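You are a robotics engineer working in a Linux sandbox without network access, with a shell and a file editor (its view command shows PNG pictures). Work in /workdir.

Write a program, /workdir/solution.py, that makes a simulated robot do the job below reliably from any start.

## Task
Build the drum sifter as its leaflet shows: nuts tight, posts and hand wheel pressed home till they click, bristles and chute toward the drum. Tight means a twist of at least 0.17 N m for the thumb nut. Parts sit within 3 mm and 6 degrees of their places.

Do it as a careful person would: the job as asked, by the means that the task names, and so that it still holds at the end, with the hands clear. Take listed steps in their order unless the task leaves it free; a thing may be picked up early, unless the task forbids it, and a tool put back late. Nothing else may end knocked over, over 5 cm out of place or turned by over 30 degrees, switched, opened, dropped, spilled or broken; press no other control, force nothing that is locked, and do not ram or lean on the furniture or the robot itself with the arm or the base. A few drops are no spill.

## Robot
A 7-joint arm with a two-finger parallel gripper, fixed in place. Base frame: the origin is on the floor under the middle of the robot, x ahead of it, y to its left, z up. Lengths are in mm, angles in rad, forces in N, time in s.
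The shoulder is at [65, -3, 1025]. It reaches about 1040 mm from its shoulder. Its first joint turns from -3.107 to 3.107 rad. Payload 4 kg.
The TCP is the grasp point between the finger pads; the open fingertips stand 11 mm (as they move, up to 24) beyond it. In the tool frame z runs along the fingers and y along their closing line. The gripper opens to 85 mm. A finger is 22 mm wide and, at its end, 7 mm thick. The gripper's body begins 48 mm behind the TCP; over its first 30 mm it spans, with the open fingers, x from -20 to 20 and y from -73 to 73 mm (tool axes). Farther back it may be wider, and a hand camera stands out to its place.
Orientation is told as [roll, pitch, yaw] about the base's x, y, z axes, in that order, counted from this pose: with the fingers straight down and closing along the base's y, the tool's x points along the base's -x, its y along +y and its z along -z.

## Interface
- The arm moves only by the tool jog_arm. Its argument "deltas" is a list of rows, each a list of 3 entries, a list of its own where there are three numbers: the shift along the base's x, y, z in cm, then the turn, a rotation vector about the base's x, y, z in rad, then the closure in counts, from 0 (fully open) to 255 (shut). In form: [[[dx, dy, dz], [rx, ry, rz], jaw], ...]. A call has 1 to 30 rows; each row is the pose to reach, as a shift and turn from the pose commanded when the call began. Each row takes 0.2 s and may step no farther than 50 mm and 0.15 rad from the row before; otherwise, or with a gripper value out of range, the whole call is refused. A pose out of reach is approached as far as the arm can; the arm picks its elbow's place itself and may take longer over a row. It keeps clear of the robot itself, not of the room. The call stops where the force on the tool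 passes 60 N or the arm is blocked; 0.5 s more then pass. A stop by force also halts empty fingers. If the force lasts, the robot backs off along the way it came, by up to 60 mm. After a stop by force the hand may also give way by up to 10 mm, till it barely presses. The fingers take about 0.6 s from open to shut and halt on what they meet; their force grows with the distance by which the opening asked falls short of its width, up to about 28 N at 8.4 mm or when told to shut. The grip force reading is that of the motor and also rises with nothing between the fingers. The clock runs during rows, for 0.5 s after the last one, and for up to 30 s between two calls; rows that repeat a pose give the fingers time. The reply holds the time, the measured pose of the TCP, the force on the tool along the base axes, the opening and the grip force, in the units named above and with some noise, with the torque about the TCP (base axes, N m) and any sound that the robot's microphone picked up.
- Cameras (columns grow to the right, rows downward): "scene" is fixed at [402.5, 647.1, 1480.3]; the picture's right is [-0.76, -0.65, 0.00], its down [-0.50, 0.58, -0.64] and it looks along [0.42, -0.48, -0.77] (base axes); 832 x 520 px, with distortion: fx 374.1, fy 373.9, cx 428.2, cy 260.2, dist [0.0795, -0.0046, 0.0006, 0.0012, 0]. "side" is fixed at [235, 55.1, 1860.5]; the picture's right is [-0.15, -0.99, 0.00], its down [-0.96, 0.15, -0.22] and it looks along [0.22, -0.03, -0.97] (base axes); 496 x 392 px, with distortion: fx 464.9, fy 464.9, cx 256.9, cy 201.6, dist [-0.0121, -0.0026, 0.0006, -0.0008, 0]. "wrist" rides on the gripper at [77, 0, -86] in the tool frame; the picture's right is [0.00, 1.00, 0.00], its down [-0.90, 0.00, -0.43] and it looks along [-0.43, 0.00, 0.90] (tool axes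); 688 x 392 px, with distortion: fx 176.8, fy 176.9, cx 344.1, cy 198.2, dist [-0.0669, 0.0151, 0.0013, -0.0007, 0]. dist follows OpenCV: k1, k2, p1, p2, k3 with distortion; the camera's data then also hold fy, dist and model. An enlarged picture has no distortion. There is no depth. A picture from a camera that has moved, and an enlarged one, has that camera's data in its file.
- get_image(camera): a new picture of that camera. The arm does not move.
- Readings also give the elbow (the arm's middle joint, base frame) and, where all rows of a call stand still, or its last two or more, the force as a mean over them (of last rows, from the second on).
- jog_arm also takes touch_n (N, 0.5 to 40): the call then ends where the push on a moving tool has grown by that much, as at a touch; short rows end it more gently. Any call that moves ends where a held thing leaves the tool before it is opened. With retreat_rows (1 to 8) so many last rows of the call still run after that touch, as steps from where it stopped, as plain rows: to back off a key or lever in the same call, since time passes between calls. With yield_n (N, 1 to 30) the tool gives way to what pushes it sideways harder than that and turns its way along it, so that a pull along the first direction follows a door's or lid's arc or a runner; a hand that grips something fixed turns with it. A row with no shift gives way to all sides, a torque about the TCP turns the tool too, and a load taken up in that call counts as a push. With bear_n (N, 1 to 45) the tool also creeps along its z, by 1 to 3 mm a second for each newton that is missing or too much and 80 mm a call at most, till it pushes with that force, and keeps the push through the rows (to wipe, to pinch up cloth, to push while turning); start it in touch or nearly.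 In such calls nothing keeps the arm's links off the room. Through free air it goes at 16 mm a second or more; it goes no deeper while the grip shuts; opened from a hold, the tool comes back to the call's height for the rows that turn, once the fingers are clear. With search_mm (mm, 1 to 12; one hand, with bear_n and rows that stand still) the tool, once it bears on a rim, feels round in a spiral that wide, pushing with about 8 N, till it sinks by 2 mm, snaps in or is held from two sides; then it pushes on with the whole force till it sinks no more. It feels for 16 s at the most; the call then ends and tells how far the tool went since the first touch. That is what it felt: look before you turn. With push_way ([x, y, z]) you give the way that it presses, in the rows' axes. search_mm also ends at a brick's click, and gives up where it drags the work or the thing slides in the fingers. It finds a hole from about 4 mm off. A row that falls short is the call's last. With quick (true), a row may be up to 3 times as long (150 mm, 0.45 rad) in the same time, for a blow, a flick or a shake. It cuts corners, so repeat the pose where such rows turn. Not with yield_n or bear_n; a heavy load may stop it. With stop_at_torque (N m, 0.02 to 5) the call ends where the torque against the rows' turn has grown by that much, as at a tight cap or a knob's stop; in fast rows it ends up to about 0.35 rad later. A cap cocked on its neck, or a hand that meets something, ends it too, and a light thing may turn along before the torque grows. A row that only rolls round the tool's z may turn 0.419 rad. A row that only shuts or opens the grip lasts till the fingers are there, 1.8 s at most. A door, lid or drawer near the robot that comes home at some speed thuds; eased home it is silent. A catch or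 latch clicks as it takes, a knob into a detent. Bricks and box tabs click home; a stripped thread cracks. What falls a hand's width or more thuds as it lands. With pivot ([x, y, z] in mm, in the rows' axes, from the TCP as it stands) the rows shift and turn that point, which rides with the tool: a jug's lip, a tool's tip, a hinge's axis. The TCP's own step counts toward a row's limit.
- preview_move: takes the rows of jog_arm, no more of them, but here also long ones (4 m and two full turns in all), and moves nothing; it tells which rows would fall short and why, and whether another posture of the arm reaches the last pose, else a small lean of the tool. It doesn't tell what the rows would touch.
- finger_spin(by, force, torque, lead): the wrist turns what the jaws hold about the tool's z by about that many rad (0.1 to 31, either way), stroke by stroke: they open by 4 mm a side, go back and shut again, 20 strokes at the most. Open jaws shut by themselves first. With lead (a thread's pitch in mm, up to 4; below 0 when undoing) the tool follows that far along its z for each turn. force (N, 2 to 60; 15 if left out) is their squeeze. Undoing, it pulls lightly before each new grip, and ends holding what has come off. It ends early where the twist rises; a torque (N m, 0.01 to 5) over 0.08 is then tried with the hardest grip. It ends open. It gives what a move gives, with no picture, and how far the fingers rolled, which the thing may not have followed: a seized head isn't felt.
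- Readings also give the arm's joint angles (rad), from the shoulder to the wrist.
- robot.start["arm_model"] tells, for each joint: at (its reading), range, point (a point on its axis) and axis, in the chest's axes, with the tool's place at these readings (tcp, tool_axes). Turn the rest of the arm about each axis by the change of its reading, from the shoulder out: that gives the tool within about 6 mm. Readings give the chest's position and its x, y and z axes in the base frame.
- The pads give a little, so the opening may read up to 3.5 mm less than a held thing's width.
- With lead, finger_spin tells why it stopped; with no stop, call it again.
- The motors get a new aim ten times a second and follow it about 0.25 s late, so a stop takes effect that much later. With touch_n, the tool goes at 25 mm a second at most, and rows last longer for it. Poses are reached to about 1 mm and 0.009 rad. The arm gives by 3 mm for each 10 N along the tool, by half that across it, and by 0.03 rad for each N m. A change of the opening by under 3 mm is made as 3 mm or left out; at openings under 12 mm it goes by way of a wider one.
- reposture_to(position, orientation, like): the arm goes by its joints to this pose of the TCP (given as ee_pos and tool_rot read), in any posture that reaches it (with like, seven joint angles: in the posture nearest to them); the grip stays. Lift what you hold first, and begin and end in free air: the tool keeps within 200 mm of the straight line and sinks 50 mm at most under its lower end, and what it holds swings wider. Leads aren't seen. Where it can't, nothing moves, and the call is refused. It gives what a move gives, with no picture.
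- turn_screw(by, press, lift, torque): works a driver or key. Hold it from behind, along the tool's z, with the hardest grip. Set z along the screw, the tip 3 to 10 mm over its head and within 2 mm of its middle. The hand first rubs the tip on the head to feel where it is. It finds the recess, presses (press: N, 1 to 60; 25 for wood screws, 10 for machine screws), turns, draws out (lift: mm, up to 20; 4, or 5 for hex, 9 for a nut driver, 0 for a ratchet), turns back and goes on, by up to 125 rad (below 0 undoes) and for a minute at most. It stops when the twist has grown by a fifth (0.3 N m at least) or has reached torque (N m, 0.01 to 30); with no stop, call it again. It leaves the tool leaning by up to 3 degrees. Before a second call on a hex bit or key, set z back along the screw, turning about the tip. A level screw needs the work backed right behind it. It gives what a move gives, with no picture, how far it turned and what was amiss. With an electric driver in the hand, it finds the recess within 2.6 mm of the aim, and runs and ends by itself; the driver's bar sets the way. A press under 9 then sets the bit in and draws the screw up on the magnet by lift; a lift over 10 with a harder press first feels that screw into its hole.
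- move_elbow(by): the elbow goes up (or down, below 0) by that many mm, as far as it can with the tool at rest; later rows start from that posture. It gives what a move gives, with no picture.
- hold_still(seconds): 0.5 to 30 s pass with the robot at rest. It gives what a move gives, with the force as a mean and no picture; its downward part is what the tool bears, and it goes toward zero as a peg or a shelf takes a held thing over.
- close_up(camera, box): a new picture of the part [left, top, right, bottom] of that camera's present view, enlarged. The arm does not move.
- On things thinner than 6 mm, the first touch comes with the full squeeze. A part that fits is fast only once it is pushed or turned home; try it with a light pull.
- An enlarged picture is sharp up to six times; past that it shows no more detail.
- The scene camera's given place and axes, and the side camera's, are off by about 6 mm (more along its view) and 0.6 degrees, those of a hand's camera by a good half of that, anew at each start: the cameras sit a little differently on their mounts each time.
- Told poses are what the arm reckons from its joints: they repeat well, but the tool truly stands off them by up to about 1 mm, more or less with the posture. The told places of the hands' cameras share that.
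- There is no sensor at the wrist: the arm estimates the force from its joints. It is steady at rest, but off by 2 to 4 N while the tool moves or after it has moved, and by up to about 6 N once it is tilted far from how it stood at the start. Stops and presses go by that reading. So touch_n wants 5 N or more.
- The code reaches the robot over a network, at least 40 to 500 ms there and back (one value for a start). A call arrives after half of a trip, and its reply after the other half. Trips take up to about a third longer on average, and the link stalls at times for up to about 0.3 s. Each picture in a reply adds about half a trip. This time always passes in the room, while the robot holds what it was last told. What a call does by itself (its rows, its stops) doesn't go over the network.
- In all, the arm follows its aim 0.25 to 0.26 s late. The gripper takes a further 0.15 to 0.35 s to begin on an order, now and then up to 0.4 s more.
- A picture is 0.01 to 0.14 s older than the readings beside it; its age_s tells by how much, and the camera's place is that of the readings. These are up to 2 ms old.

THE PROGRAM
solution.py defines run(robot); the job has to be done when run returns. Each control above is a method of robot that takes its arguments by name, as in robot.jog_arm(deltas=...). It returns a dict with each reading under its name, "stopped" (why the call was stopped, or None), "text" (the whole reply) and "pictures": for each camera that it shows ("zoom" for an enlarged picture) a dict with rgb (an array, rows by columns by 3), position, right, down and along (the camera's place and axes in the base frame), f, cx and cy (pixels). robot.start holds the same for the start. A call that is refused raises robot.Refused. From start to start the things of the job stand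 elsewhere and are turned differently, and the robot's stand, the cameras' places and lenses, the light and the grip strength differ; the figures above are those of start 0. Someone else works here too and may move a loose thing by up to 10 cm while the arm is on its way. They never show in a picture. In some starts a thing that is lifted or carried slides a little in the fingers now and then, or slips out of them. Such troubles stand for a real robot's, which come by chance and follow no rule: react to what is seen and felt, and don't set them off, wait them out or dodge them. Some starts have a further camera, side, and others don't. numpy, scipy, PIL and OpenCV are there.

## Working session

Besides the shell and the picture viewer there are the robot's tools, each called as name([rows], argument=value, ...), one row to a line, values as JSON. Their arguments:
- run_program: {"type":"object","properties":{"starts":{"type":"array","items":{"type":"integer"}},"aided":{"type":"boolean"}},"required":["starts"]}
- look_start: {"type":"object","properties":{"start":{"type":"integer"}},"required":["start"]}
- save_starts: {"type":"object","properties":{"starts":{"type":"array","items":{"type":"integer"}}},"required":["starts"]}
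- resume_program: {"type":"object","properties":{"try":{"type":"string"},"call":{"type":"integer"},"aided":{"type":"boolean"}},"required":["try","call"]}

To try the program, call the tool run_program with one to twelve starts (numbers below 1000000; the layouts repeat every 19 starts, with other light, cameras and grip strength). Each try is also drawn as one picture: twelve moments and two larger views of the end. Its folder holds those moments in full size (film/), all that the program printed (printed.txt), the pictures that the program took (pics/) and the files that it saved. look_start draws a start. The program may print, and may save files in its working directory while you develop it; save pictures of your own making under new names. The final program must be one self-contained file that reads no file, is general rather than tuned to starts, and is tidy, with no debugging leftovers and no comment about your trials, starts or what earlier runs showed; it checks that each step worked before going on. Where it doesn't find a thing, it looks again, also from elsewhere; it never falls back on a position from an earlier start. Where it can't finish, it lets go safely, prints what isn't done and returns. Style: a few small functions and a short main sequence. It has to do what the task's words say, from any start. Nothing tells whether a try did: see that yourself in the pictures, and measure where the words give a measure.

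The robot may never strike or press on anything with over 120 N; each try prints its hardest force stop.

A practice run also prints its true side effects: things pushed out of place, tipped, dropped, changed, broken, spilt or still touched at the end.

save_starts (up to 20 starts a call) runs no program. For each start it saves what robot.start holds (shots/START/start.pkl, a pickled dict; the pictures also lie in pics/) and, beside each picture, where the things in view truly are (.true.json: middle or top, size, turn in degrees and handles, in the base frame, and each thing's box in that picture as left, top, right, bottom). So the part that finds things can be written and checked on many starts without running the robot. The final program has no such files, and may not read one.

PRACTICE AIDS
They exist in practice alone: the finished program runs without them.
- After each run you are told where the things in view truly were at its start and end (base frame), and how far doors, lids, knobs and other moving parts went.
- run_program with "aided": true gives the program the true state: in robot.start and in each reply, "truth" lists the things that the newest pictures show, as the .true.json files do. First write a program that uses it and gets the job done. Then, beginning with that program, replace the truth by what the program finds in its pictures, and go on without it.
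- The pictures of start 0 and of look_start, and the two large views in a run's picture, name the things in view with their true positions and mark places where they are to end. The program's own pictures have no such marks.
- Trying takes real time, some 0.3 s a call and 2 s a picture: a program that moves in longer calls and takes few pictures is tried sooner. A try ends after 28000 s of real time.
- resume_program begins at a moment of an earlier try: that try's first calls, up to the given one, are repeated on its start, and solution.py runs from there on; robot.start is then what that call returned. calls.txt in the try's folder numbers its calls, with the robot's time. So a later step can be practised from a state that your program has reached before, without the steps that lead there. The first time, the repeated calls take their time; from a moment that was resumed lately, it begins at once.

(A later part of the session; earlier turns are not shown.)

```bash
cd /workdir && cat src/50_arm.py src/60_bench.py
```

```text
# ---------------------------------------------------------------- the arm and its hand

DOWN = turn(y=pi)
SHOULDER, UPPER_ARM, FOREARM, WRIST, REACH = np.array([60, 0, 1025]), 420.8, 314.4, 309.5, 729
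OPEN = 85.3
BAN = 1000  # the cost of what can't be done


def fingertip(width):
    """How far the fingertips stand beyond the TCP."""
    return np.sqrt(57.15 ** 2 - (width / 2 - 4.9) ** 2) - 32.6


def hand_boxes(width):
    """Fingers, links, body and camera in the tool's axes, each by its lower and upper bounds in x, y and z."""
    h, t = width / 2, fingertip(width)
    finger = [(-11, 11, h, h + 7.5, t - 38, t), (-8, 8, h + 7.5, h + 13, t - 38, t - 6),
              (-14, 14, h + 2, h + 32, t - 58, t - 41), (-17.5, 17.5, 12, max(62, h + 32), -92, t - 55)]
    return np.array(finger + [(x0, x1, -y1, -y0, z0, z1) for x0, x1, y0, y1, z0, z1 in finger] + [
        (-20, 20, -42, 42, -103, -49), (-40, 40, -40, 40, -220, -103), (-56, -36, -12, 12, -122, -84),
        (63, 100, -13, 13, -116, -84), (36, 70, -13, 13, -128, -103), (33, 78, -46, 46, -166, -146)])


@lru_cache(None)
def hand(width):
    """The hand's walls, and points all over them."""
    lofts = [block(*box) for box in hand_boxes(width)]
    walls = np.concatenate([quads_of(loft).reshape(-1, 4, 3) for loft in lofts])
    tips = scatter(lofts[:2] + lofts[4:6], 300)[0]
    return Hand(walls, np.concatenate([np.unique(walls.reshape(-1, 3), axis=0), tips, scatter(lofts, 900)[0]]))


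Hand = namedtuple('Hand', 'walls cloud')
PADS = Shape('black', [apply(side @ shift(0, OPEN / 2, fingertip(OPEN)), block(-11, 11, 0, 7, -37.5, 0))
                       for side in steps_about('z', 2)])


def posture(poses):
    """For tool poses: the arm's heading, the forearm's pitch, the three wrist joints and the elbow's bend."""
    x, y, z = (place_of(poses, (0, 0, -WRIST)) - SHOULDER).T
    bend = np.arccos(np.clip((x * x + y * y + z * z - UPPER_ARM ** 2 - FOREARM ** 2) / (2 * UPPER_ARM * FOREARM), -1, 1))
    pitch = np.arctan2(np.hypot(x, y), z) + np.arctan2(UPPER_ARM * np.sin(bend), FOREARM + UPPER_ARM * np.cos(bend))
    forearm = np.c_[np.arctan2(y, x), pitch]
    M = Rotation.from_euler('ZY', forearm).inv().as_matrix() @ poses[:, :3, :3]
    return np.c_[forearm, np.arctan2(M[:, 1, 2], M[:, 0, 2]), np.arccos(M[:, 2, 2].clip(-1, 1)),
                 np.arctan2(-M[:, 2, 1], M[:, 2, 0]), bend]


def strain(poses):
    """A cost that rises toward the joints' limits and is prohibitive beyond them."""
    joints = posture(poses)[:, 2:]
    excess = np.maximum([-1.2, 0.55, -1.7, 0.55] - joints, joints - [1.2, 1.75, 1.7, 2.25]) / [0.7, 0.25, 0.9, 0.3]
    return (2 * excess.clip(0) ** 2 + BAN * ((joints < [-2.6, 0.15, -2.6, 0.26]) | (joints > [2.6, 2, 2.6, 2.52]))).sum(1)


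def within_reach(poses):
    """The same poses, drawn in toward the shoulder where the arm is too short for them."""
    poses = np.array(poses)
    arm = place_of(poses, (0, 0, -WRIST)) - SHOULDER
    excess = norm(arm[:, :2], axis=1) - np.sqrt((REACH ** 2 - arm[:, 2] ** 2).clip(0))
    poses[:, :2, 3] -= unit(arm[:, :2]) * excess.clip(0)[:, None]
    return poses


def line(start, end, step):
    """Poses straight from start to end, so many mm apart at most."""
    way = np.r_[place_of(end) - place_of(start), rotvec(end @ inv(start))]
    count = int(max(norm(way[:3]) / step, norm(way[3:]) / 0.135)) + 1
    return about(shift(*place_of(start)), nudge(np.outer(np.arange(1, count + 1) / count, way))) @ start


def route(start, end):
    """Poses along a straight line; the tool turns as it would by its joints."""
    ends = posture(np.array([start, end]))
    for count in range(1, 200):
        share = np.linspace(0, 1, count + 1)[:, None]
        joints = ends[0] + share * (ends[1] - ends[0])
        turns = Rotation.from_euler('ZY', joints[:, :2]) * Rotation.from_euler('ZYZ', joints[:, 2:5] + [0, 0, pi])
        if norm(place_of(end) - place_of(start)) < 38 * count and (turns[1:] * turns[:-1].inv()).magnitude().max() < 0.13:
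            break
    return nudge(np.c_[place_of(start) + share * (place_of(end) - place_of(start)), turns.as_rotvec()])


class Arm:
    def __init__(self, robot):
        self.robot, self.closure, self.clicks = robot, 0, 0
        self.note(robot.start)
        self.lens = robot.start['pictures']['wrist']
        self.camera = inv(self.pose) @ camera_pose(self.lens)

    def note(self, reply):
        self.pose = nudge([*reply['ee_pos'], *Rotation.from_euler('xyz', reply['tool_rot']).as_rotvec()]) @ DOWN
        self.width, self.joints, self.stopped = reply['gripper_width'], reply['joint angles'], reply['stopped'] or ''
        self.clicks += bool(re.search('heard.*(snap|click)', reply['text']))
        log_reply(reply)  # dev

    def follow(self, poses, **options):
        """Goes through the poses; false where the arm was stopped or fell short."""
        self.note(self.robot.jog_arm(deltas=[[*self.way_to(T), self.closure] for T in poses[:30]], **options))
        cm, rad = norm(self.way_to(poses[:30][-1]), axis=1)
        return not self.stopped and cm < 1 and rad < 0.06 and (len(poses) <= 30 or self.follow(poses[29:], **options))

    def way_to(self, T):
        return ((place_of(T) - place_of(self.pose)) / 10).tolist(), rotvec(T @ inv(self.pose)).tolist()

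    def straighten(self):
        """Brings the elbow back on top where it has drifted to one side."""
        if abs(self.joints[2]) > 0.4:
            self.note(self.robot.move_elbow(by=200))

    def slide(self, target, step=20, **options):
        return self.follow(line(self.pose, within_reach([target])[0], step), **options)

    def grip(self, width):
        self.closure = int(np.clip(255 * (1 - width / OPEN), 0, 255))
        self.follow([self.pose])

    def feel(self, way, force, spiral):
        """Presses on and feels round for the hole."""
        self.follow([self.pose] * 3, bear_n=force, search_mm=spiral, push_way=list(map(float, way)))

    def picture(self, point, radius):
        """An enlarged picture of what lies within a radius of a point."""
        x, y, z = apply(inv(self.pose @ self.camera), point)
        lens, size = self.lens, np.array(self.lens['rgb'].shape[1::-1])
        half = size / 2 * np.clip(radius / max(z, 1) * lens['f'] / (size[1] / 2), 0.2, 0.6)
        middle = np.clip(np.array([x, y]) / max(z, 1) * lens['f'] + [lens['cx'], lens['cy']], half, size - half)
        box = np.r_[middle - half, middle + half].astype(int).tolist()
        return self.robot.close_up(camera='wrist', box=box)['pictures']['zoom']


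# ---------------------------------------------------------------- what is on the table

class Relief:
    """The heights of things as seen from above, in cells of 1 mm, and the same with ever wider margins."""
    CORNER, SIZE = np.array([-300, -800]), (1800, 1500)

    def __init__(self, things, table, clutter):
        quads = np.concatenate([apply(T, shape.quads) for shape, T in things])
        quads = quads[np.argsort(quads[..., 2].max(1))]
        self.heights, self.clutter = np.full(self.SIZE, table, 'f4'), clutter + np.float32(table)
        for quad in quads:
            cv2.fillConvexPoly(self.heights, (quad[:, :2] - self.CORNER + 0.5).astype('i4'), max(quad[:, 2].max(), table))

    @cached_property
    def wide(self):
        return cv2.dilate(np.maximum(self.heights, self.clutter), np.ones((37, 37)))

    @cached_property
    def margins(self):
        return [cv2.dilate(self.heights, cv2.getStructuringElement(cv2.MORPH_ELLIPSE, (n, n))) for n in (1, 3, 7, 13)]

    def depths(self, poses, points, maps):
        """For each map and pose: how far the deepest of the points lies under the heights."""
        if len(poses) > 500:
            return np.hstack([self.depths(half, points, maps) for half in np.array_split(poses, 2)])
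        points = (poses[:, :3].astype('f4') @ np.c_[points, np.ones(len(points))].T.astype('f4')).transpose(0, 2, 1)
        cells = np.clip(points[..., :2] - self.CORNER + 0.5, 0, np.array(self.SIZE[::-1]) - 1).astype('i4')
        index = cells[..., 1] * self.SIZE[1] + cells[..., 0]
        return np.array([(heights.take(index) - points[..., 2]).max(1) for heights in maps])

    def crowding(self, poses, points):
        """A cost for coming near things, and a ban on running into them."""
        *depths, clutter = self.depths(poses, points, self.margins + [self.clutter])
        nearness = np.clip((np.array(depths) + [[0.5], [1.5], [2.5], [4]]) / 1.5, 0, 1)
        return BAN * (depths[0] > 2) + [40, 15, 6, 2] @ nearness + clutter.clip(0, 40) / 4


def carve(views, table):
    """Heights of unknown things: of places where no view looks through to plain wood."""
    rows, columns = np.mgrid[2:Relief.SIZE[0]:4, 2:Relief.SIZE[1]:4]
    ground = np.dstack([columns + Relief.CORNER[0], rows + Relief.CORNER[1], np.full(rows.shape, table)])
    levels = np.arange(6, 70, 4)
    votes = np.zeros((len(levels), *rows.shape), 'f4')
    for view in views:
        busy = cv2.dilate((~view.mask('wood') | (norm(view.ridges, axis=2) > 0.3)).astype('f4'), np.ones((5, 5)))
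        ballot = np.where(view.hue.any(2), 4 * busy - 3, 0).astype('f4')
        points, up = apply(inv(view.camera), ground).astype('f4'), view.camera[2, :3].astype('f4')
        for vote, level in zip(votes, levels):
            vote += sample(ballot, view.pixels(points + float(level) * up))
    heights = ((votes > 1.5) * levels[:, None, None]).max(0).astype('f4')
    return cv2.resize(heights, Relief.SIZE[::-1], interpolation=cv2.INTER_NEAREST)


class Thing:
    def __init__(self, shape):
        self.shape, self.pose, self.doubts, self.mounted = shape, None, [], False

    @property
    def middle(self):
        return middles(self.shape, self.pose)


WALL = Shape('white', [block(-900, 900, 350, 400, 0, 700)])
GAZES = product(steps_about('z', 16), [turn(x=a) @ turn(y=b) @ DOWN for a in (-0.5, 0, 0.5) for b in np.arange(-2, 3) / 4])


class Bench:
    """Knows where things are, looks for them, and takes the arm between them."""

    def __init__(self, arm):
        self.arm, self.mount, self.table, self.wood = arm, np.eye(4), None, None
        self.base, self.leaflet, self.parts = Thing(BASE), Thing(LEAFLET), []
        self.clutter = np.full(Relief.SIZE, 170, 'f4')
        self.spot = None  # a clear place on the table: where the first part lay
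        self.held, self.hold, self.span = None, None, 0  # the part in the hand, its pose there and its width

    def things(self, *but):
        return [thing for thing in [self.base, self.leaflet, *self.parts] if thing.pose is not None and thing not in but]

    def relief(self, but=None):
        things = [(thing.shape, thing.pose) for thing in self.things(but, self.held)]
        return Relief(things + [(WALL, self.base.pose)], self.table, self.clutter)

    def awkward(self, poses):
        """Strain, and a ban on taking the wrist near the wall and its rail."""
        return strain(poses) + BAN * (place_of(inv(self.base.pose) @ poses, (0, 0, -WRIST))[:, 1] > 210)

    def bulk(self):
        """Points on the hand and on what it holds, in the tool's axes."""
        load = [apply(self.hold, self.held.shape.cloud[::4])] if self.held else []
        return np.concatenate([hand(round(self.arm.width)).cloud, *load])

    def travel(self, target):
        """Goes over everything to the target, coming down on it from above; false where the arm was held up."""
        self.arm.straighten()
        path = route(self.arm.pose, target)
        relief, heights = self.relief(), path[:, 2, 3].copy()
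        needed = heights + relief.depths(path, self.bulk(), [relief.wide])[0] + 18
        apart = abs(np.arange(len(path))[:, None] - np.arange(len(path)))
        path[:, 2, 3] = np.maximum(heights, (needed - 28 * (apart - 1).clip(0)).max(1))
        stops = [self.arm.pose, *within_reach([*path, target])]
        return self.arm.follow(np.concatenate([line(a, b, 48) for a, b in zip(stops, stops[1:])] + [stops[-1:]]))

    def view(self, picture, subject, *fingers):
        """A view in which all known things but the subject hide what is behind them."""
        view = View(picture, self.mount, self.wood, *fingers)
        for thing in self.things(subject):
            if not (thing.mounted and subject.doubts and subject is self.base):
                view.screen(thing.shape, thing.pose)
            if thing is self.leaflet or thing.shape.colour == subject.shape.colour:
                view.erase(thing.shape, thing.pose)
        return view

    def glance(self, subject, point, radius):
        if self.held:
            self.held.pose = self.arm.pose @ self.hold
        return self.view(self.arm.picture(point, radius), subject, apply(self.arm.pose, hand(round(self.arm.width)).walls))

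    def circle(self, subject, count, distance, radius):
        """Views of a thing from several sides."""
        point, eye, relief = subject.middle, place_of(self.arm.camera), self.relief()
        rays = np.array([[-np.sin(a), 0, np.cos(a)] for a in (-0.1, 0.3)])
        poses = shift(*point) @ product(GAZES, [shift(*-eye - distance * k * ray) for ray in rays for k in (1, 1.3, 1.7)])
        poses = poses[self.awkward(poses) < BAN]
        sights = place_of(poses, eye) - point
        hiders = np.concatenate([apply(thing.pose, thing.shape.walls) for thing in self.things(subject, self.held)])
        blocked = [hidden(point - spot[None], hiders - spot)[0] for spot in point + sights]
        costs = (strain(poses) + 5 * norm(sights, axis=1) / distance + 12 * np.array(blocked) + 2 * poses[:, 2, 2]
                 + 30 * (0.75 - unit(sights)[:, 2]).clip(0) + 100 * (relief.depths(poses, self.bulk(), [relief.wide])[0] > -20))
        views = []
        for _ in range(count):
            best = np.argmin(costs + 0.5 * abs(posture(poses) - posture(self.arm.pose[None])).sum(1))
            self.travel(poses[best])
            views.append(self.glance(subject, point, radius))
            costs += 10 * np.exp((unit(sights) @ unit(sights[best]) - 1) / 0.12)
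        return views

    def sweep(self):
        """Pictures from two arcs high over the table."""
        arcs = [(a, 340, -0.3, pi / 2) for a in range(110, -56, -22)] + [(a, 560, 0, -pi / 2) for a in range(-55, 111, 11)]
        self.arm.slide(shift(z=1065 - self.arm.pose[2, 3]) @ self.arm.pose, 45)
        pictures = []
        for heading, reach, lean, side in arcs:
            pose = shift(*SHOULDER) @ turn(z=np.radians(heading)) @ shift(reach, 0, 40) @ turn(y=lean) @ turn(z=side) @ DOWN
            self.arm.straighten()
            self.arm.follow(route(self.arm.pose, pose)[1:])
            pictures.append(self.arm.robot.close_up(camera='wrist', box=[172, 14, 516, 210])['pictures']['zoom'])
        return pictures

    def find_base(self, pictures):
        """Finds the base and the leaflet behind it, and learns from the base how the camera sits."""
        self.wood = wood_of(pictures)
        views = [View(picture, np.eye(4), self.wood) for picture in pictures]
        base, score = find(BASE, views, np.arange(690, 800, 10), lambda poses: poses[:, 2, 2] > 0)
        if score < 0.2:
            return False
        views = [view for view in views if view.bares(BASE, base[None])[0]]
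        self.mount, self.base.pose = calibrate(base, views, [])
        self.table = self.base.pose[2, 3]
        self.leaflet.pose = find(LEAFLET, [self.view(picture, self.leaflet) for picture in pictures], [self.table + 3],
                                 lambda poses: (norm(place_of(poses) - place_of(base), axis=1) < 400)
                                 & (poses[:, :3, 1] @ base[:3, 1] > 0.95))[0]
        log('coarse', self.mount, self.base.pose)  # dev
        close = self.circle(self.base, 6, 230, 150)
        pads = View(self.arm.picture(place_of(self.arm.pose), 60), self.mount, self.wood)
        self.mount, self.base.pose = calibrate(self.base.pose, close + views[::3], [(PADS, pads, self.arm.pose)] * 3)
        self.table = self.base.pose[2, 3]
        log('fine', self.mount, self.base.pose); keep('calib', close + views + [pads])  # dev
        for view in close:
            view.camera = view.told @ self.mount
        log('support', support(BASE, self.base.pose, close)); pads.camera = pads.told @ self.mount; log_found(Thing(PADS), [(self.arm.pose, support(PADS, self.arm.pose, [pads]))], [pads], 'pads')  # dev
        return support(BASE, self.base.pose, close) > 0.3

    def seek(self, thing, views, reach=None):
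        """Looks for a thing within reach of where it was, or all over the table."""
        others = [other.middle for other in self.things(thing) if other.shape is thing.shape] + thing.doubts
        alike = KDTree(np.concatenate([[-UP]] + [apply(other.pose, other.shape.cloud) for other in self.things(thing)
                                                 if other.shape.colour == thing.shape.colour]))
        levels = self.table + np.array([0, 9] if thing.shape.tips else [0])
        if reach and thing.shape.tips:
            levels = [*levels, self.table + PLATE, lowest(thing.shape, thing.pose)]

        def allowed(poses):
            points = middles(thing.shape, poses)
            near = norm(points - thing.middle, axis=1) < reach if reach else (
                abs(apply(inv(self.base.pose), points)[:, :2]) < [620, 340]).all(1)
            return np.all([near, alike.query(points)[0] > 7] + [norm(points - other, axis=1) > 16 for other in others], 0)
        found = [find(thing.shape, views, levels, allowed)]
        if reach:
            pose, score = settle(thing.shape, thing.pose, views)
            found.append((pose, 1.07 * score))
        log_found(thing, found, views, reach)  # dev
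        return max(found, key=lambda f: f[1])

    def find_parts(self, pictures, parts):
        """Finds the parts one after the other; what is left in the pictures is clutter."""
        views = [View(picture, self.mount, self.wood) for picture in pictures]
        views = [view for view in views if view.mask('wood').mean() > 0.15]
        for thing in self.things(*parts) + parts:
            if thing in parts:
                thing.pose = self.seek(thing, views)[0]
            for view in views if thing.pose is not None else []:
                view.screen(thing.shape, thing.pose)
                view.erase(thing.shape, thing.pose)
        self.clutter = carve(views, self.table)

    def locate(self, thing):
        """Measures a thing from close by; where it isn't there, looks round from higher up, then everywhere."""
        radius = thing.shape.radius
        for scope in ('close', 'wide', 'close') + ('all', 'close') * 2 * (thing is not self.base):
            if scope == 'all':
                thing.doubts += [thing.middle] * (thing.pose is not None)
                self.find_parts(self.sweep(), [thing])
            elif scope == 'wide' and thing.pose is not None:
                pose, score = self.seek(thing, self.circle(thing, 3, 330, 220), 260)
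                thing.pose = pose if score > 0.25 else thing.pose
            elif thing.pose is not None:
                pose, score = self.seek(thing, self.circle(thing, 2, max(190, 1.6 * radius), radius + 35), radius + 40)
                if score > 0.33:
                    moved, thing.pose = norm(middles(thing.shape, pose) - thing.middle), pose
                    if moved < 25:
                        thing.doubts = []
                        return True
        return False

    def track_base(self, point):
        """Follows the base, and all that is on it; returns its pose as it looks from here, or None if it has left."""
        base, view = self.base, self.glance(self.base, point, 200)
        seen = refine(BASE, base.pose, [view], [2, 2, 0.8, 0.002, 0.002, 0.008], base.pose, (10, 6, 3, 2))
        log_found(base, [(seen, support(BASE, seen, [view], 1))], [view], 'track')  # dev
        if support(BASE, seen, [view], 1) > 0.3:
            self.move_base(seen)
            return seen
        mostly_hidden = len(outline(BASE, view, inv(view.camera) @ seen)[0]) < 180
        return base.pose if mostly_hidden else None

    def move_base(self, pose):
        self.base.pose = shift(*place_of(pose)[:2], self.table) @ turn(z=np.arctan2(pose[1, 0], pose[0, 0]))
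        for part in self.parts:
            part.pose = self.base.pose @ part.place if part.mounted else part.pose

    def locate_base(self):
        self.base.doubts = [-UP]
        self.locate(self.base)
        self.base.doubts = []
        self.move_base(self.base.pose)
```

```bash
cd /workdir && cat src/70_plan.py src/80_job.py; cat dev/debug.py
```

```text
# ---------------------------------------------------------------- the kit, and ways to take its parts

Grip = namedtuple('Grip', 'tool width cost')
Plan = namedtuple('Plan', 'cost pose grip skew aim')
SKEWS = about(shift(z=18), nudge(np.outer([0, -0.25, 0.25], np.eye(6)[3])))  # of the hand at a part; closing rights the part
SETTINGS = np.concatenate([RESTS, about(steps_about('z', 4), turn(x=0.26))])  # from the last ones it tips upright


def grips(centre, yaw, width, depths, cost=0, lean=np.eye(4)):
    """Tool poses at a part: pads on both sides of centre, the tips so deep past it, at all angles about the pads' axis."""
    frames = product(shift(*centre) @ turn(z=yaw) @ lean @ steps_about('y', 24) @ DOWN, steps_about('z', 2))
    return [Grip(frame @ shift(z=depth - fingertip(width)), width, cost + 2 * k)
            for frame in frames for k, depth in enumerate(depths)]


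def wall_grips(half_length):
    return [grip for centre, yaw in [((0, 47.7, 22), 0), ((half_length - 2.3, 0, 22), -pi / 2)]
            for grip in grips(centre, yaw, 3, (10,), lean=turn(x=-0.133))]


def fits_hand(shape, grip):
    """Whether only the pads touch the part."""
    points, boxes = apply(inv(grip.tool), shape.cloud)[:, None], hand_boxes(grip.width + 2)
    return not ((points > boxes[:, ::2]) & (points < boxes[:, 1::2])).all(2).any()


class Kind:
    """A kind of part: its places on the base, the turns that leave it alike, its grips, its way in and its overhang."""

    def __init__(self, name, shape, places, twins, grips, entry, way=-UP, overhang=None):
        self.name, self.shape, self.places, self.twins = name, shape, places, twins
        self.entry, self.way, self.overhang = entry, way, overhang
        self.grips = [grip for grip in grips if fits_hand(shape, grip)]


class Part(Thing):
    def __init__(self, kind, place):
        super().__init__(kind.shape)
        self.kind, self.place = kind, place


HALVES, ROUND = steps_about('z', 2), steps_about('z', 24)
KIT = [
    Kind('long pan', LONG_PAN, [shift(-36, 0, PLATE)], HALVES, wall_grips(62), 20),
    Kind('short pan', SHORT_PAN, [shift(70, 0, PLATE)], HALVES, wall_grips(30), 20),
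    Kind('stand', STAND, [shift(x, 0, PLATE) for x in (120, -120)], HALVES,
         grips((0, 0, 80), pi / 2, 18, (12, 6)) + grips((0, 0, 70), 0, 80, (6, 0, -3), 10), 136),
    Kind('drum', DRUM, [shift(z=112)], steps_about('x', 48), grips((90.5, 0, 0), 0, 8, (13, 9), lean=turn(y=0.1))
         + grips((-90.5, 0, 0), 0, 8, (13, 9), 3, turn(y=-0.1)), 22),
    Kind('keeper', KEEPER, [shift(x, 0, 118) for x in (120, -120)], about(shift(z=6), product(HALVES, RESTS[:2])),
         grips((0, 0, 6), pi / 2, 18, (2.5, 0, -2)) + grips((0, 0, 6), 0, 80, (2.5, 0, -2), 10), 35),
    Kind('nut', NUT, [shift(x, y, 130) for x, y in RODS], ROUND, grips((0, 0, 10), 0, 23, (5, 2.5, 0.5)), 23),
    Kind('wheel', WHEEL, [shift(141, 0, 112) @ turn(y=pi / 2)], ROUND, grips((0, 0, 16), 0, 48, (8, 5, 2)), 31,
         np.array([-1.0, 0, 0])),
    Kind('post', POST, [shift(x, y, PLATE) for x, y in SOCKETS], ROUND,
         grips((0, 0, 110), 0, 14, (20, 12, 4)) + grips((0, 0, 80), 0, 14, (0, -2.5), 10), 28),
    Kind('brush', BRUSH, [shift(0, 68, 156)], about(shift(z=9), steps_about('y', 2)),
         grips((0, -13, 9), 0, 44, (5.5, 3, 0)), 22, overhang=(0, -1, 0)),
    Kind('hopper', HOPPER, [shift(-108, 0, 166)], np.eye(4)[None],
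         grips((0, 0, 26), pi / 2, 56, (12, 6)) + grips((0, 0, 26), 0, 58, (12, 6), 12), 22, overhang=(1, 0, 0))]


def reach_costs(bench, relief, poses, grips, gap, rise):
    """The cost of each grip at each of the part's poses."""
    tools = product(poses, [grip.tool for grip in grips])
    widths = np.tile([grip.width for grip in grips], len(poses))
    lean = np.arccos(-tools[:, 2, 2].clip(-1, 1))
    costs = 8 * lean ** 2 + BAN * (lean > 1.07)
    costs += np.maximum(bench.awkward(tools), bench.awkward(within_reach(shift(z=rise) @ tools)))
    for width in set(widths[costs < BAN]):
        chosen = (widths == width) & (costs < BAN)
        points = np.concatenate([hand(min(width + 2 * gap, OPEN)).cloud, hand(width).cloud[:400]])
        costs[chosen] += relief.crowding(tools[chosen], points)
    return costs.reshape(len(poses), -1)


def places(bench, part):
    """The poses in which the part is in its place, and no cost for any of them."""
    return bench.base.pose @ part.place @ part.kind.twins, 0


def parking(bench, part):
    """Poses at rest on the clear spot, and costs that favour the upright and the uncrowded."""
    poses = product(ROUND, SETTINGS)
    poses[:, :3, 3] = np.c_[bench.spot[:2] - middles(part.shape, poses)[:, :2], bench.table - lowest(part.shape, poses)]
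    upright = (poses[:, 2, :3] @ part.kind.twins[:, :3, 2].T).max(1)
    crowding = bench.relief(part).crowding(shift(z=5) @ poses, part.shape.cloud[::4])
    return poses, (np.minimum(400 * (1 - upright), 150) + crowding)[:, None]


def plan(bench, part, aim, grips, whim):
    """The best grip to take the part from where it is to one of the aim's poses; a whim varies the choice."""
    relief, poses, (goals, extra) = bench.relief(part), part.pose @ part.kind.twins, aim(bench, part)
    taking = np.concatenate([reach_costs(bench, relief, poses, [grip._replace(tool=grip.tool @ skew) for grip in grips], 6, 80)
                             + 200 * norm(rotvec(skew)) for skew in SKEWS])
    taking += whim * RANDOM.random(taking.shape)
    leaving = reach_costs(bench, relief, goals, grips, 3.5, part.kind.entry) + extra
    costs = taking.min(0) + leaving.min(0) + [grip.cost for grip in grips]
    best = costs.argmin()
    skew, twin = divmod(taking[:, best].argmin(), len(poses))
    log_plan(part, costs[best], grips[best], poses[twin], goals[leaving[:, best].argmin()], skew)  # dev
    return Plan(costs[best], poses[twin], grips[best], SKEWS[skew], aim)


def best_goal(bench, aim):
    """Of the aim's poses, the best one for the part as it is held; None if there is no room for the hand."""
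    part = bench.held
    goals, extra = aim(bench, part)
    costs = reach_costs(bench, bench.relief(part), goals, [Grip(inv(bench.hold), bench.span, 0)], 3.5, part.kind.entry) + extra
    log('goal', costs.min())  # dev
    return goals[costs.argmin()] if costs.min() < BAN else None


def fitting_grips(part):
    """Nuts are turned about the tool's axis, and the wide grip would catch a keeper's stand."""
    suits = {NUT: lambda grip: grip.tool[2, 2] < -0.99, KEEPER: lambda grip: grip.width < 40}.get(part.shape, bool)
    return list(filter(suits, part.kind.grips))


# ---------------------------------------------------------------- handling a part

def holding(bench):
    return abs(bench.arm.width - bench.span + 1) < 4 and bench.arm.width > 1.5 and 'left' not in bench.arm.stopped


def pick(bench, part, move):
    """Checks from right above that the part is still there, and grips it."""
    arm, shape, bench.span = bench.arm, part.shape, move.grip.width
    arm.grip(bench.span + 12)
    if not bench.travel(shift(z=60) @ move.pose @ move.grip.tool @ move.skew @ shift(z=-25)):
        return False
    view = bench.glance(part, part.middle, shape.radius + 35)
    pose = refine(shape, move.pose, [view], [1.5, 1.5, 1, 0, 0, 1 / shape.radius], reaches=(10, 6, 3, 2))
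    log_found(part, [(pose, support(shape, pose, [view], 0.6))], [view], 'hover')  # dev
    if support(shape, pose, [view], 0.6) < 0.28:
        return False
    part.pose, tool = pose, pose @ move.grip.tool @ move.skew
    if arm.slide(tool @ shift(z=-25), 15, touch_n=10) and arm.slide(tool, 5, touch_n=8):
        arm.grip(0)
        if holding(bench):
            bench.held, bench.hold = part, move.skew @ shift(y=-place_of(inv(arm.pose) @ tool)[1]) @ inv(arm.pose) @ pose
            return True
    release(bench, 12)
    return False


def release(bench, gap=7):
    """Opens a little and backs off. A part that has slipped out is reckoned to lie below."""
    arm, part = bench.arm, bench.held
    if part:
        part.pose, bench.held = arm.pose @ bench.hold, None
        if not holding(bench):
            part.pose = shift(z=bench.table - lowest(part.shape, part.pose)) @ part.pose
            log('LOST', part.kind.name, part.pose)  # dev
    arm.grip(bench.span + gap)
    arm.follow([*line(arm.pose, arm.pose @ shift(z=-30), 10), shift(z=20) @ arm.pose @ shift(z=-30)])


def measure_hold(bench):
    part, tool = bench.held, bench.arm.pose
    view = bench.glance(part, middles(part.shape, tool @ bench.hold), part.shape.radius + 25)
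    pose, score = find_held(part.shape, part.pose, view, tool @ shift(z=fingertip(bench.span) - 8))
    if score > 0.2:
        bench.hold = inv(tool) @ pose


def align(bench):
    """Brings the held part before its place, by pictures of both. Returns the tool's target, if it gets there."""
    arm, part, off = bench.arm, bench.held, np.inf
    back = shift(*-bench.base.pose[:3, :3] @ part.kind.way * part.kind.entry)
    for attempt in range(5):
        if off > 2:
            goal = best_goal(bench, places)
            if goal is None or not bench.travel(shift(z=15) @ back @ goal @ inv(bench.hold)):
                return None
            place, target = inv(bench.base.pose) @ goal, goal @ inv(bench.hold)
        if not holding(bench):
            return None
        base = bench.track_base((place_of(arm.pose) + middles(part.shape, target @ bench.hold)) / 2)
        if base is None and not attempt:
            bench.locate_base()
            continue
        measure_hold(bench)
        change = inv(target) @ (bench.base.pose if base is None else base) @ place @ inv(bench.hold)
        target, off = target @ change, max(norm(place_of(change)) / 2.5, norm(rotvec(change)) / 0.04)
        log('change', change)  # dev
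        if off <= 2:
            arm.slide(back @ target, 8)
            if attempt and off < 1:
                return target
    return target if off <= 2 else None


def advance(arm, target, way, force, step=2.5):
    """Goes on along the way till it touches; tells how far short of the target it is."""
    arm.slide(shift(*way * 4) @ target, step, touch_n=force)
    log('short', (place_of(target) - place_of(arm.pose)) @ way)  # dev
    return (place_of(target) - place_of(arm.pose)) @ way


def lay(bench, target, way, slack=2.5):
    """Brings the part to within a slack of the target; where it catches, feels for the way on."""
    arm = bench.arm
    for spiral in (2.5, 4, 0):
        if advance(arm, target, way, 6, 2) < slack:
            return True
        if spiral and holding(bench):
            arm.feel(way, 8, spiral)
            target = shift(*way * ((place_of(target) - place_of(arm.pose)) @ way)) @ arm.pose
    return False


def click(bench, target, way):
    """Presses the part home, ever harder, till it clicks."""
    arm, clicks = bench.arm, bench.arm.clicks
    if not lay(bench, target, way, 7):
        return False
    for _ in range(10):
        if arm.clicks == clicks and (place_of(arm.pose) - place_of(target)) @ way < 7:
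            arm.slide(shift(*way * 2.5) @ arm.pose, 1)
    bench.held.mounted = arm.clicks > clicks
    return True


def screw(bench, target, way):
    """Sets the nut on its thread and spins it tight."""
    arm, nut = bench.arm, bench.held
    if not lay(bench, target, way, 9):
        return False
    station = [*place_of(arm.pose)[:2], (bench.base.pose @ nut.place)[2, 3] + 6 + fingertip(bench.span)]
    bench.held, nut.pose = None, bench.base.pose @ nut.place
    for _ in range(7):
        arm.note(arm.robot.finger_spin(by=21, force=20, torque=0.25, lead=1))
        nut.mounted = 'twist' in arm.stopped
        if nut.mounted:
            break
        arm.grip(bench.span + 10)
        arm.straighten()
        arm.slide(shift(*station - place_of(arm.pose)) @ arm.pose, 3, touch_n=6)
    return True


FASTENED = {NUT: screw, WHEEL: click, POST: click}


def fit_in(bench, short):
    """Puts the held part in its place; short is how far it has to go if it is part of the way in already."""
    arm, part = bench.arm, bench.held
    way = bench.base.pose[:3, :3] @ part.kind.way
    for attempt in range(3):
        target = align(bench) if attempt or short is None else shift(*way * short) @ arm.pose
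        if target is None or part.shape is NUT and bench.hold[2, 2] > -0.99:
            return False
        if FASTENED.get(part.shape, lay)(bench, target, way):
            if part.kind.overhang:  # with the pins against the back of its holes, it can't sag
                arm.slide(shift(*bench.base.pose[:3, :3] @ part.kind.overhang * 2.5 + 1.5 * way) @ arm.pose, 0.6)
            return True
        arm.slide(shift(*-way * part.kind.entry) @ target, 5, touch_n=8)
    return False


def park(bench):
    """Sets the held part down on the clear spot, or failing that right below."""
    arm, shape = bench.arm, bench.held.shape
    for _ in range(3):
        goal = best_goal(bench, parking)
        if goal is None:
            goal = shift(*bench.spot) @ DOWN @ bench.hold
            goal = shift(z=bench.table - lowest(shape, goal)) @ goal
        target = goal @ inv(bench.hold)
        arrived = bench.travel(shift(z=30) @ target)
        if not holding(bench):
            return
        measure_hold(bench)
        if arrived and norm(rotvec(target @ bench.hold @ inv(goal))) < 0.15:
            arm.slide(shift(z=20) @ goal @ inv(bench.hold), 8)
            break
    advance(arm, shift(z=bench.table - 3 - lowest(shape, arm.pose @ bench.hold)) @ arm.pose, -UP, 5, 1.5)


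# ---------------------------------------------------------------- the job

def offset(bench, part):
    """How far the part is from its place: across its way in, short along it, and by angle."""
    poses = inv(bench.base.pose) @ part.pose @ part.kind.twins
    axis = {NUT: 2, POST: 2, WHEEL: 2, DRUM: 0}.get(part.shape)
    angles = norm(rotvec(inv(part.place) @ poses), axis=1) if axis is None else np.arccos(
        (poses[:, :3, axis] @ part.place[:3, axis]).clip(-1, 1))
    error = middles(part.shape, part.place) - middles(part.shape, poses[angles.argmin()])
    short = error @ part.kind.way
    return norm(error - short * part.kind.way), short, angles.min()


def choose_move(bench, part, attempt):
    """Straight to the part's place, or first to the clear spot where that is much easier."""
    direct = plan(bench, part, places, fitting_grips(part), attempt)
    if direct.cost < 45 or attempt and direct.cost < BAN:
        return direct
    detour = plan(bench, part, parking, part.kind.grips, attempt)
    return detour if detour.cost + 30 < direct.cost else direct


def handle(bench, part, attempt):
    """Checks whether the part is in its place; if not, takes it there or a step on the way."""
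    across, short, angle = offset(bench, part)
    bench.spot = part.middle if bench.spot is None else bench.spot
    log('offset', part.kind.name, across, short, angle)  # dev
    if TRUTH and across < 9: log_truth(bench.arm.robot)  # dev
    part.mounted = part.shape not in FASTENED and np.hypot(across, short) < 3 and angle < 0.07 + 0.004 * attempt
    if part.mounted:
        return
    started = part.shape in FASTENED and across < 4 and short < part.kind.entry and angle < 0.2
    move = choose_move(bench, part, attempt + started)
    if move.cost > BAN or started and move.aim is parking or not pick(bench, part, move):
        return
    if not started:
        bench.arm.slide(shift(z=35) @ bench.arm.pose, 8)
    placed = holding(bench) and move.aim is places and fit_in(bench, short if started else None)
    if holding(bench) and not placed:
        park(bench)
    release(bench)


def install(bench, part):
    """Keeps at one part till it is seen, heard or felt to be in its place."""
    for attempt in range(10):
        try:
            if not bench.locate(part):
                return False
            handle(bench, part, attempt)
        except bench.arm.robot.Refused as refusal:
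            print('Refused:', refusal)
            if bench.held:
                park(bench)
            release(bench)
        if part.mounted:
            part.pose = bench.base.pose @ part.place
            return True
    return False


def survey(bench):
    """Finds the base and the parts, the largest first."""
    for _ in range(3):
        pictures = bench.sweep()
        if bench.find_base(pictures):
            bench.parts = [Part(kind, place) for kind in KIT for place in kind.places]
            bench.find_parts(pictures, sorted(bench.parts, key=lambda part: -part.shape.radius * (part.shape is not POST)))
            keep_survey(bench, pictures)  # dev
            return True
    return False


def run(robot):
    bench = Bench(Arm(robot))
    if not survey(bench):
        print('Not done: the base was not found.')
        return
    if LIMIT == 0: return finish_log(bench)  # dev
    for part in bench.parts:
        if skipped(bench, part): continue  # dev
        log('==== PART', part.kind.name, part.place); note_time()  # dev
        if not install(bench, part):
            print(f'Not done: the {part.kind.name} and all after it.')
            break
    bench.arm.slide(shift(z=1050 - bench.arm.pose[2, 3]) @ bench.arm.pose, 40)
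    finish_log(bench)  # dev


# ---- development aids
import pickle, time, traceback, re, resource
LIMIT = 99
_L = dict(n=0, t=0, lines=[], t0=time.time(), ims=[], quiet=False)
def _f(a):
    if isinstance(a, np.ndarray) and a.shape == (4, 4):
        return '<%.1f %.1f %.1f | %.3f %.3f %.3f>' % (*a[:3, 3], *rotvec(a))
    if isinstance(a, (float, np.floating)): return '%.3g' % a
    if isinstance(a, np.ndarray): return str(a.round(1).tolist())
    return str(a)
def log(*a):
    with open('log.txt', 'a') as f: f.write('%5.0f ' % _L['t'] + ' '.join(map(_f, a)) + '\n')
def note_time(): log('real', round(time.time() - _L['t0']), 'cpu', round(time.process_time()), 'MB', resource.getrusage(0).ru_maxrss // 1024)
def log_reply(r):
    _L['t'] = r['time_s']; _L['n'] += 1
    ex = [l for l in r['text'].split('\n') if l and not l.startswith(('time_s', 'ee_pos', 'tool_rot', 'force:', 'moment:', 'gripper_width', 'grip_force', 'joint', 'elbow', 'chest', 'mean force'))]
    who = [f.name for f in traceback.extract_stack()[-7:-2] if f.name not in ('follow', 'run', 'install', 'slide')][-2:]
    log('  .', '/'.join(who), r['ee_pos'], 'F', r['force'], 'w', r['gripper_width'], 'q', np.array(r['joint angles'])[[2, 4, 5, 6]], ' '.join(ex).replace('; the commanded pose is now the measured one', '').replace(": the force on the tool changed by as much as was asked; the commanded pose now lies on the row's line, as far along as the tool got", ' TOUCH').replace('the tool went since the first touch', 'went')[:230] if _L['n'] > 1 else '')
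def _draw(v, pairs, tag):
    im = np.ascontiguousarray(v.rgb[:, :, ::-1])
    for (sh, T), col in zip(pairs, [(0, 255, 0), (0, 0, 255), (255, 0, 255)]):
        if T is None: continue
        for u in outline(sh, v, inv(v.camera) @ T)[1]: cv2.circle(im, tuple(np.round(u * 16).astype(int)), 9, col, -1, cv2.LINE_AA, 4)
    k = len(_L['ims']); _L['ims'].append(k)
    cv2.putText(im, f'{k} {tag}', (3, 18), 0, .65, (0, 0, 0), 4); cv2.putText(im, f'{k} {tag}', (3, 18), 0, .65, (255, 255, 255), 1)
    cv2.imwrite('d%03d.jpg' % k, im, [cv2.IMWRITE_JPEG_QUALITY, 88])
    return k
def _name(t): return t.kind.name if hasattr(t, 'kind') else 'base'
def _slim(v): return dict(rgb=v.rgb, f=v.f, middle=v.middle, told=v.told, camera=v.camera, screens=v.screens.astype('f4'), fingers=v.fingers)
def log_found(thing, found, views, reach):
    best = max(found[::-1], key=lambda f: f[1]); ks = []
    if reach:
        ks = [_draw(v, [(thing.shape, best[0])], '%s %s %.2f' % (_name(thing), _f(reach), best[1])) for v in views]
        pickle.dump(dict(name=_name(thing), was=thing.pose, found=found, views=[_slim(v) for v in views]), open('v%03d.pkl' % ks[0], 'wb'))
    d = '' if thing.pose is None or best[0] is None else middles(thing.shape, best[0]) - thing.middle
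    log('found', _name(thing), reach, [round(float(f[1]), 2) for f in found], best[0], 'moved', d, 'pics', ks)
def log_hold(shape, T, view, pads, found):
    b = int(np.argmax([f[1] for f in found])); name = [k.name for k in KIT if k.shape is shape][0]
    k = _draw(view, [(shape, found[b][0])], 'hold %s %.2f' % (name, found[b][1]))
    pickle.dump(dict(name=name, was=T, found=found, pads=pads, views=[_slim(view)]), open('v%03d.pkl' % k, 'wb'))
    log('hold', b, '%.2f/%.2f' % (found[0][1], max(f[1] for f in found[1:])), inv(pads) @ found[b][0] @ inv(T) @ pads, 'pic', k)
_STARTS = [[270.4, 372.0, 990.1], [133.3, 439.5, 1017.4], [276.7, 386.4, 1008.4], [435.9, 175.4, 995.2], [267.8, 359.8, 1058.6], [483.6, 249.0, 1055.0], [162.5, 429.8, 1057.1], [234.8, 378.4, 1085.1], [459.3, 26.4, 1032.0], [469.8, 43.4, 1089.0], [473.1, -41.2, 1035.8], [520.1, 55.9, 988.2], [278.5, 415.4, 1044.2], [510.9, 23.4, 1032.8], [535.3, 55.6, 1020.3], [273.3, 355.6, 1029.1], [75.0, 453.7, 992.0], [366.1, 371.0, 1008.5], [122.5, 443.1, 1071.8]]
ONLY = {}
def skipped(bench, part):
    k = int(norm(np.array(_STARTS) - bench.arm.robot.start['ee_pos'], axis=1).argmin())
    return k in ONLY and part.kind.name.split()[-1] not in ONLY[k]
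def log_plan(part, cost, grip, pose, goal, skew):
    a, b = pose @ grip.tool, goal @ grip.tool
    log('plan', cost, 'skew', skew, 'w', grip.width, 'gc', grip.cost, 'lean', np.degrees(np.arccos(-np.clip([a[2, 2], b[2, 2]], -1, 1))), 'q', posture(np.array([a, b]))[:, 2:])
def keep(name, views): pickle.dump([_slim(v) for v in views], open(name + '.pkl', 'wb'))
def keep_survey(bench, pictures):
    pickle.dump(dict(pictures=pictures, mount=bench.mount, wood=bench.wood, base=bench.base.pose, leaflet=bench.leaflet.pose, clutter=bench.clutter.astype('u1'), camera=bench.arm.camera,
                     parts=[(p.kind.name, p.pose) for p in bench.parts]), open('survey.pkl', 'wb'))
TRUTH = False
def finish_log(bench):
    for k in range(4 * TRUTH): log_truth(bench.arm.robot); bench.arm.note(bench.arm.robot.hold_still(seconds=30))
    note_time(); print('robot s', round(_L['t']), 'real', round(time.time() - _L['t0']))
def log_truth(robot, names=('brush', 'hopper')):
    r = robot.get_image(camera='wrist')
    log('truth', [(t['name'].split()[-1], t['centre'], t['tilt']) for t in r.get('truth', []) if t['name'].split()[-1] in names])
```

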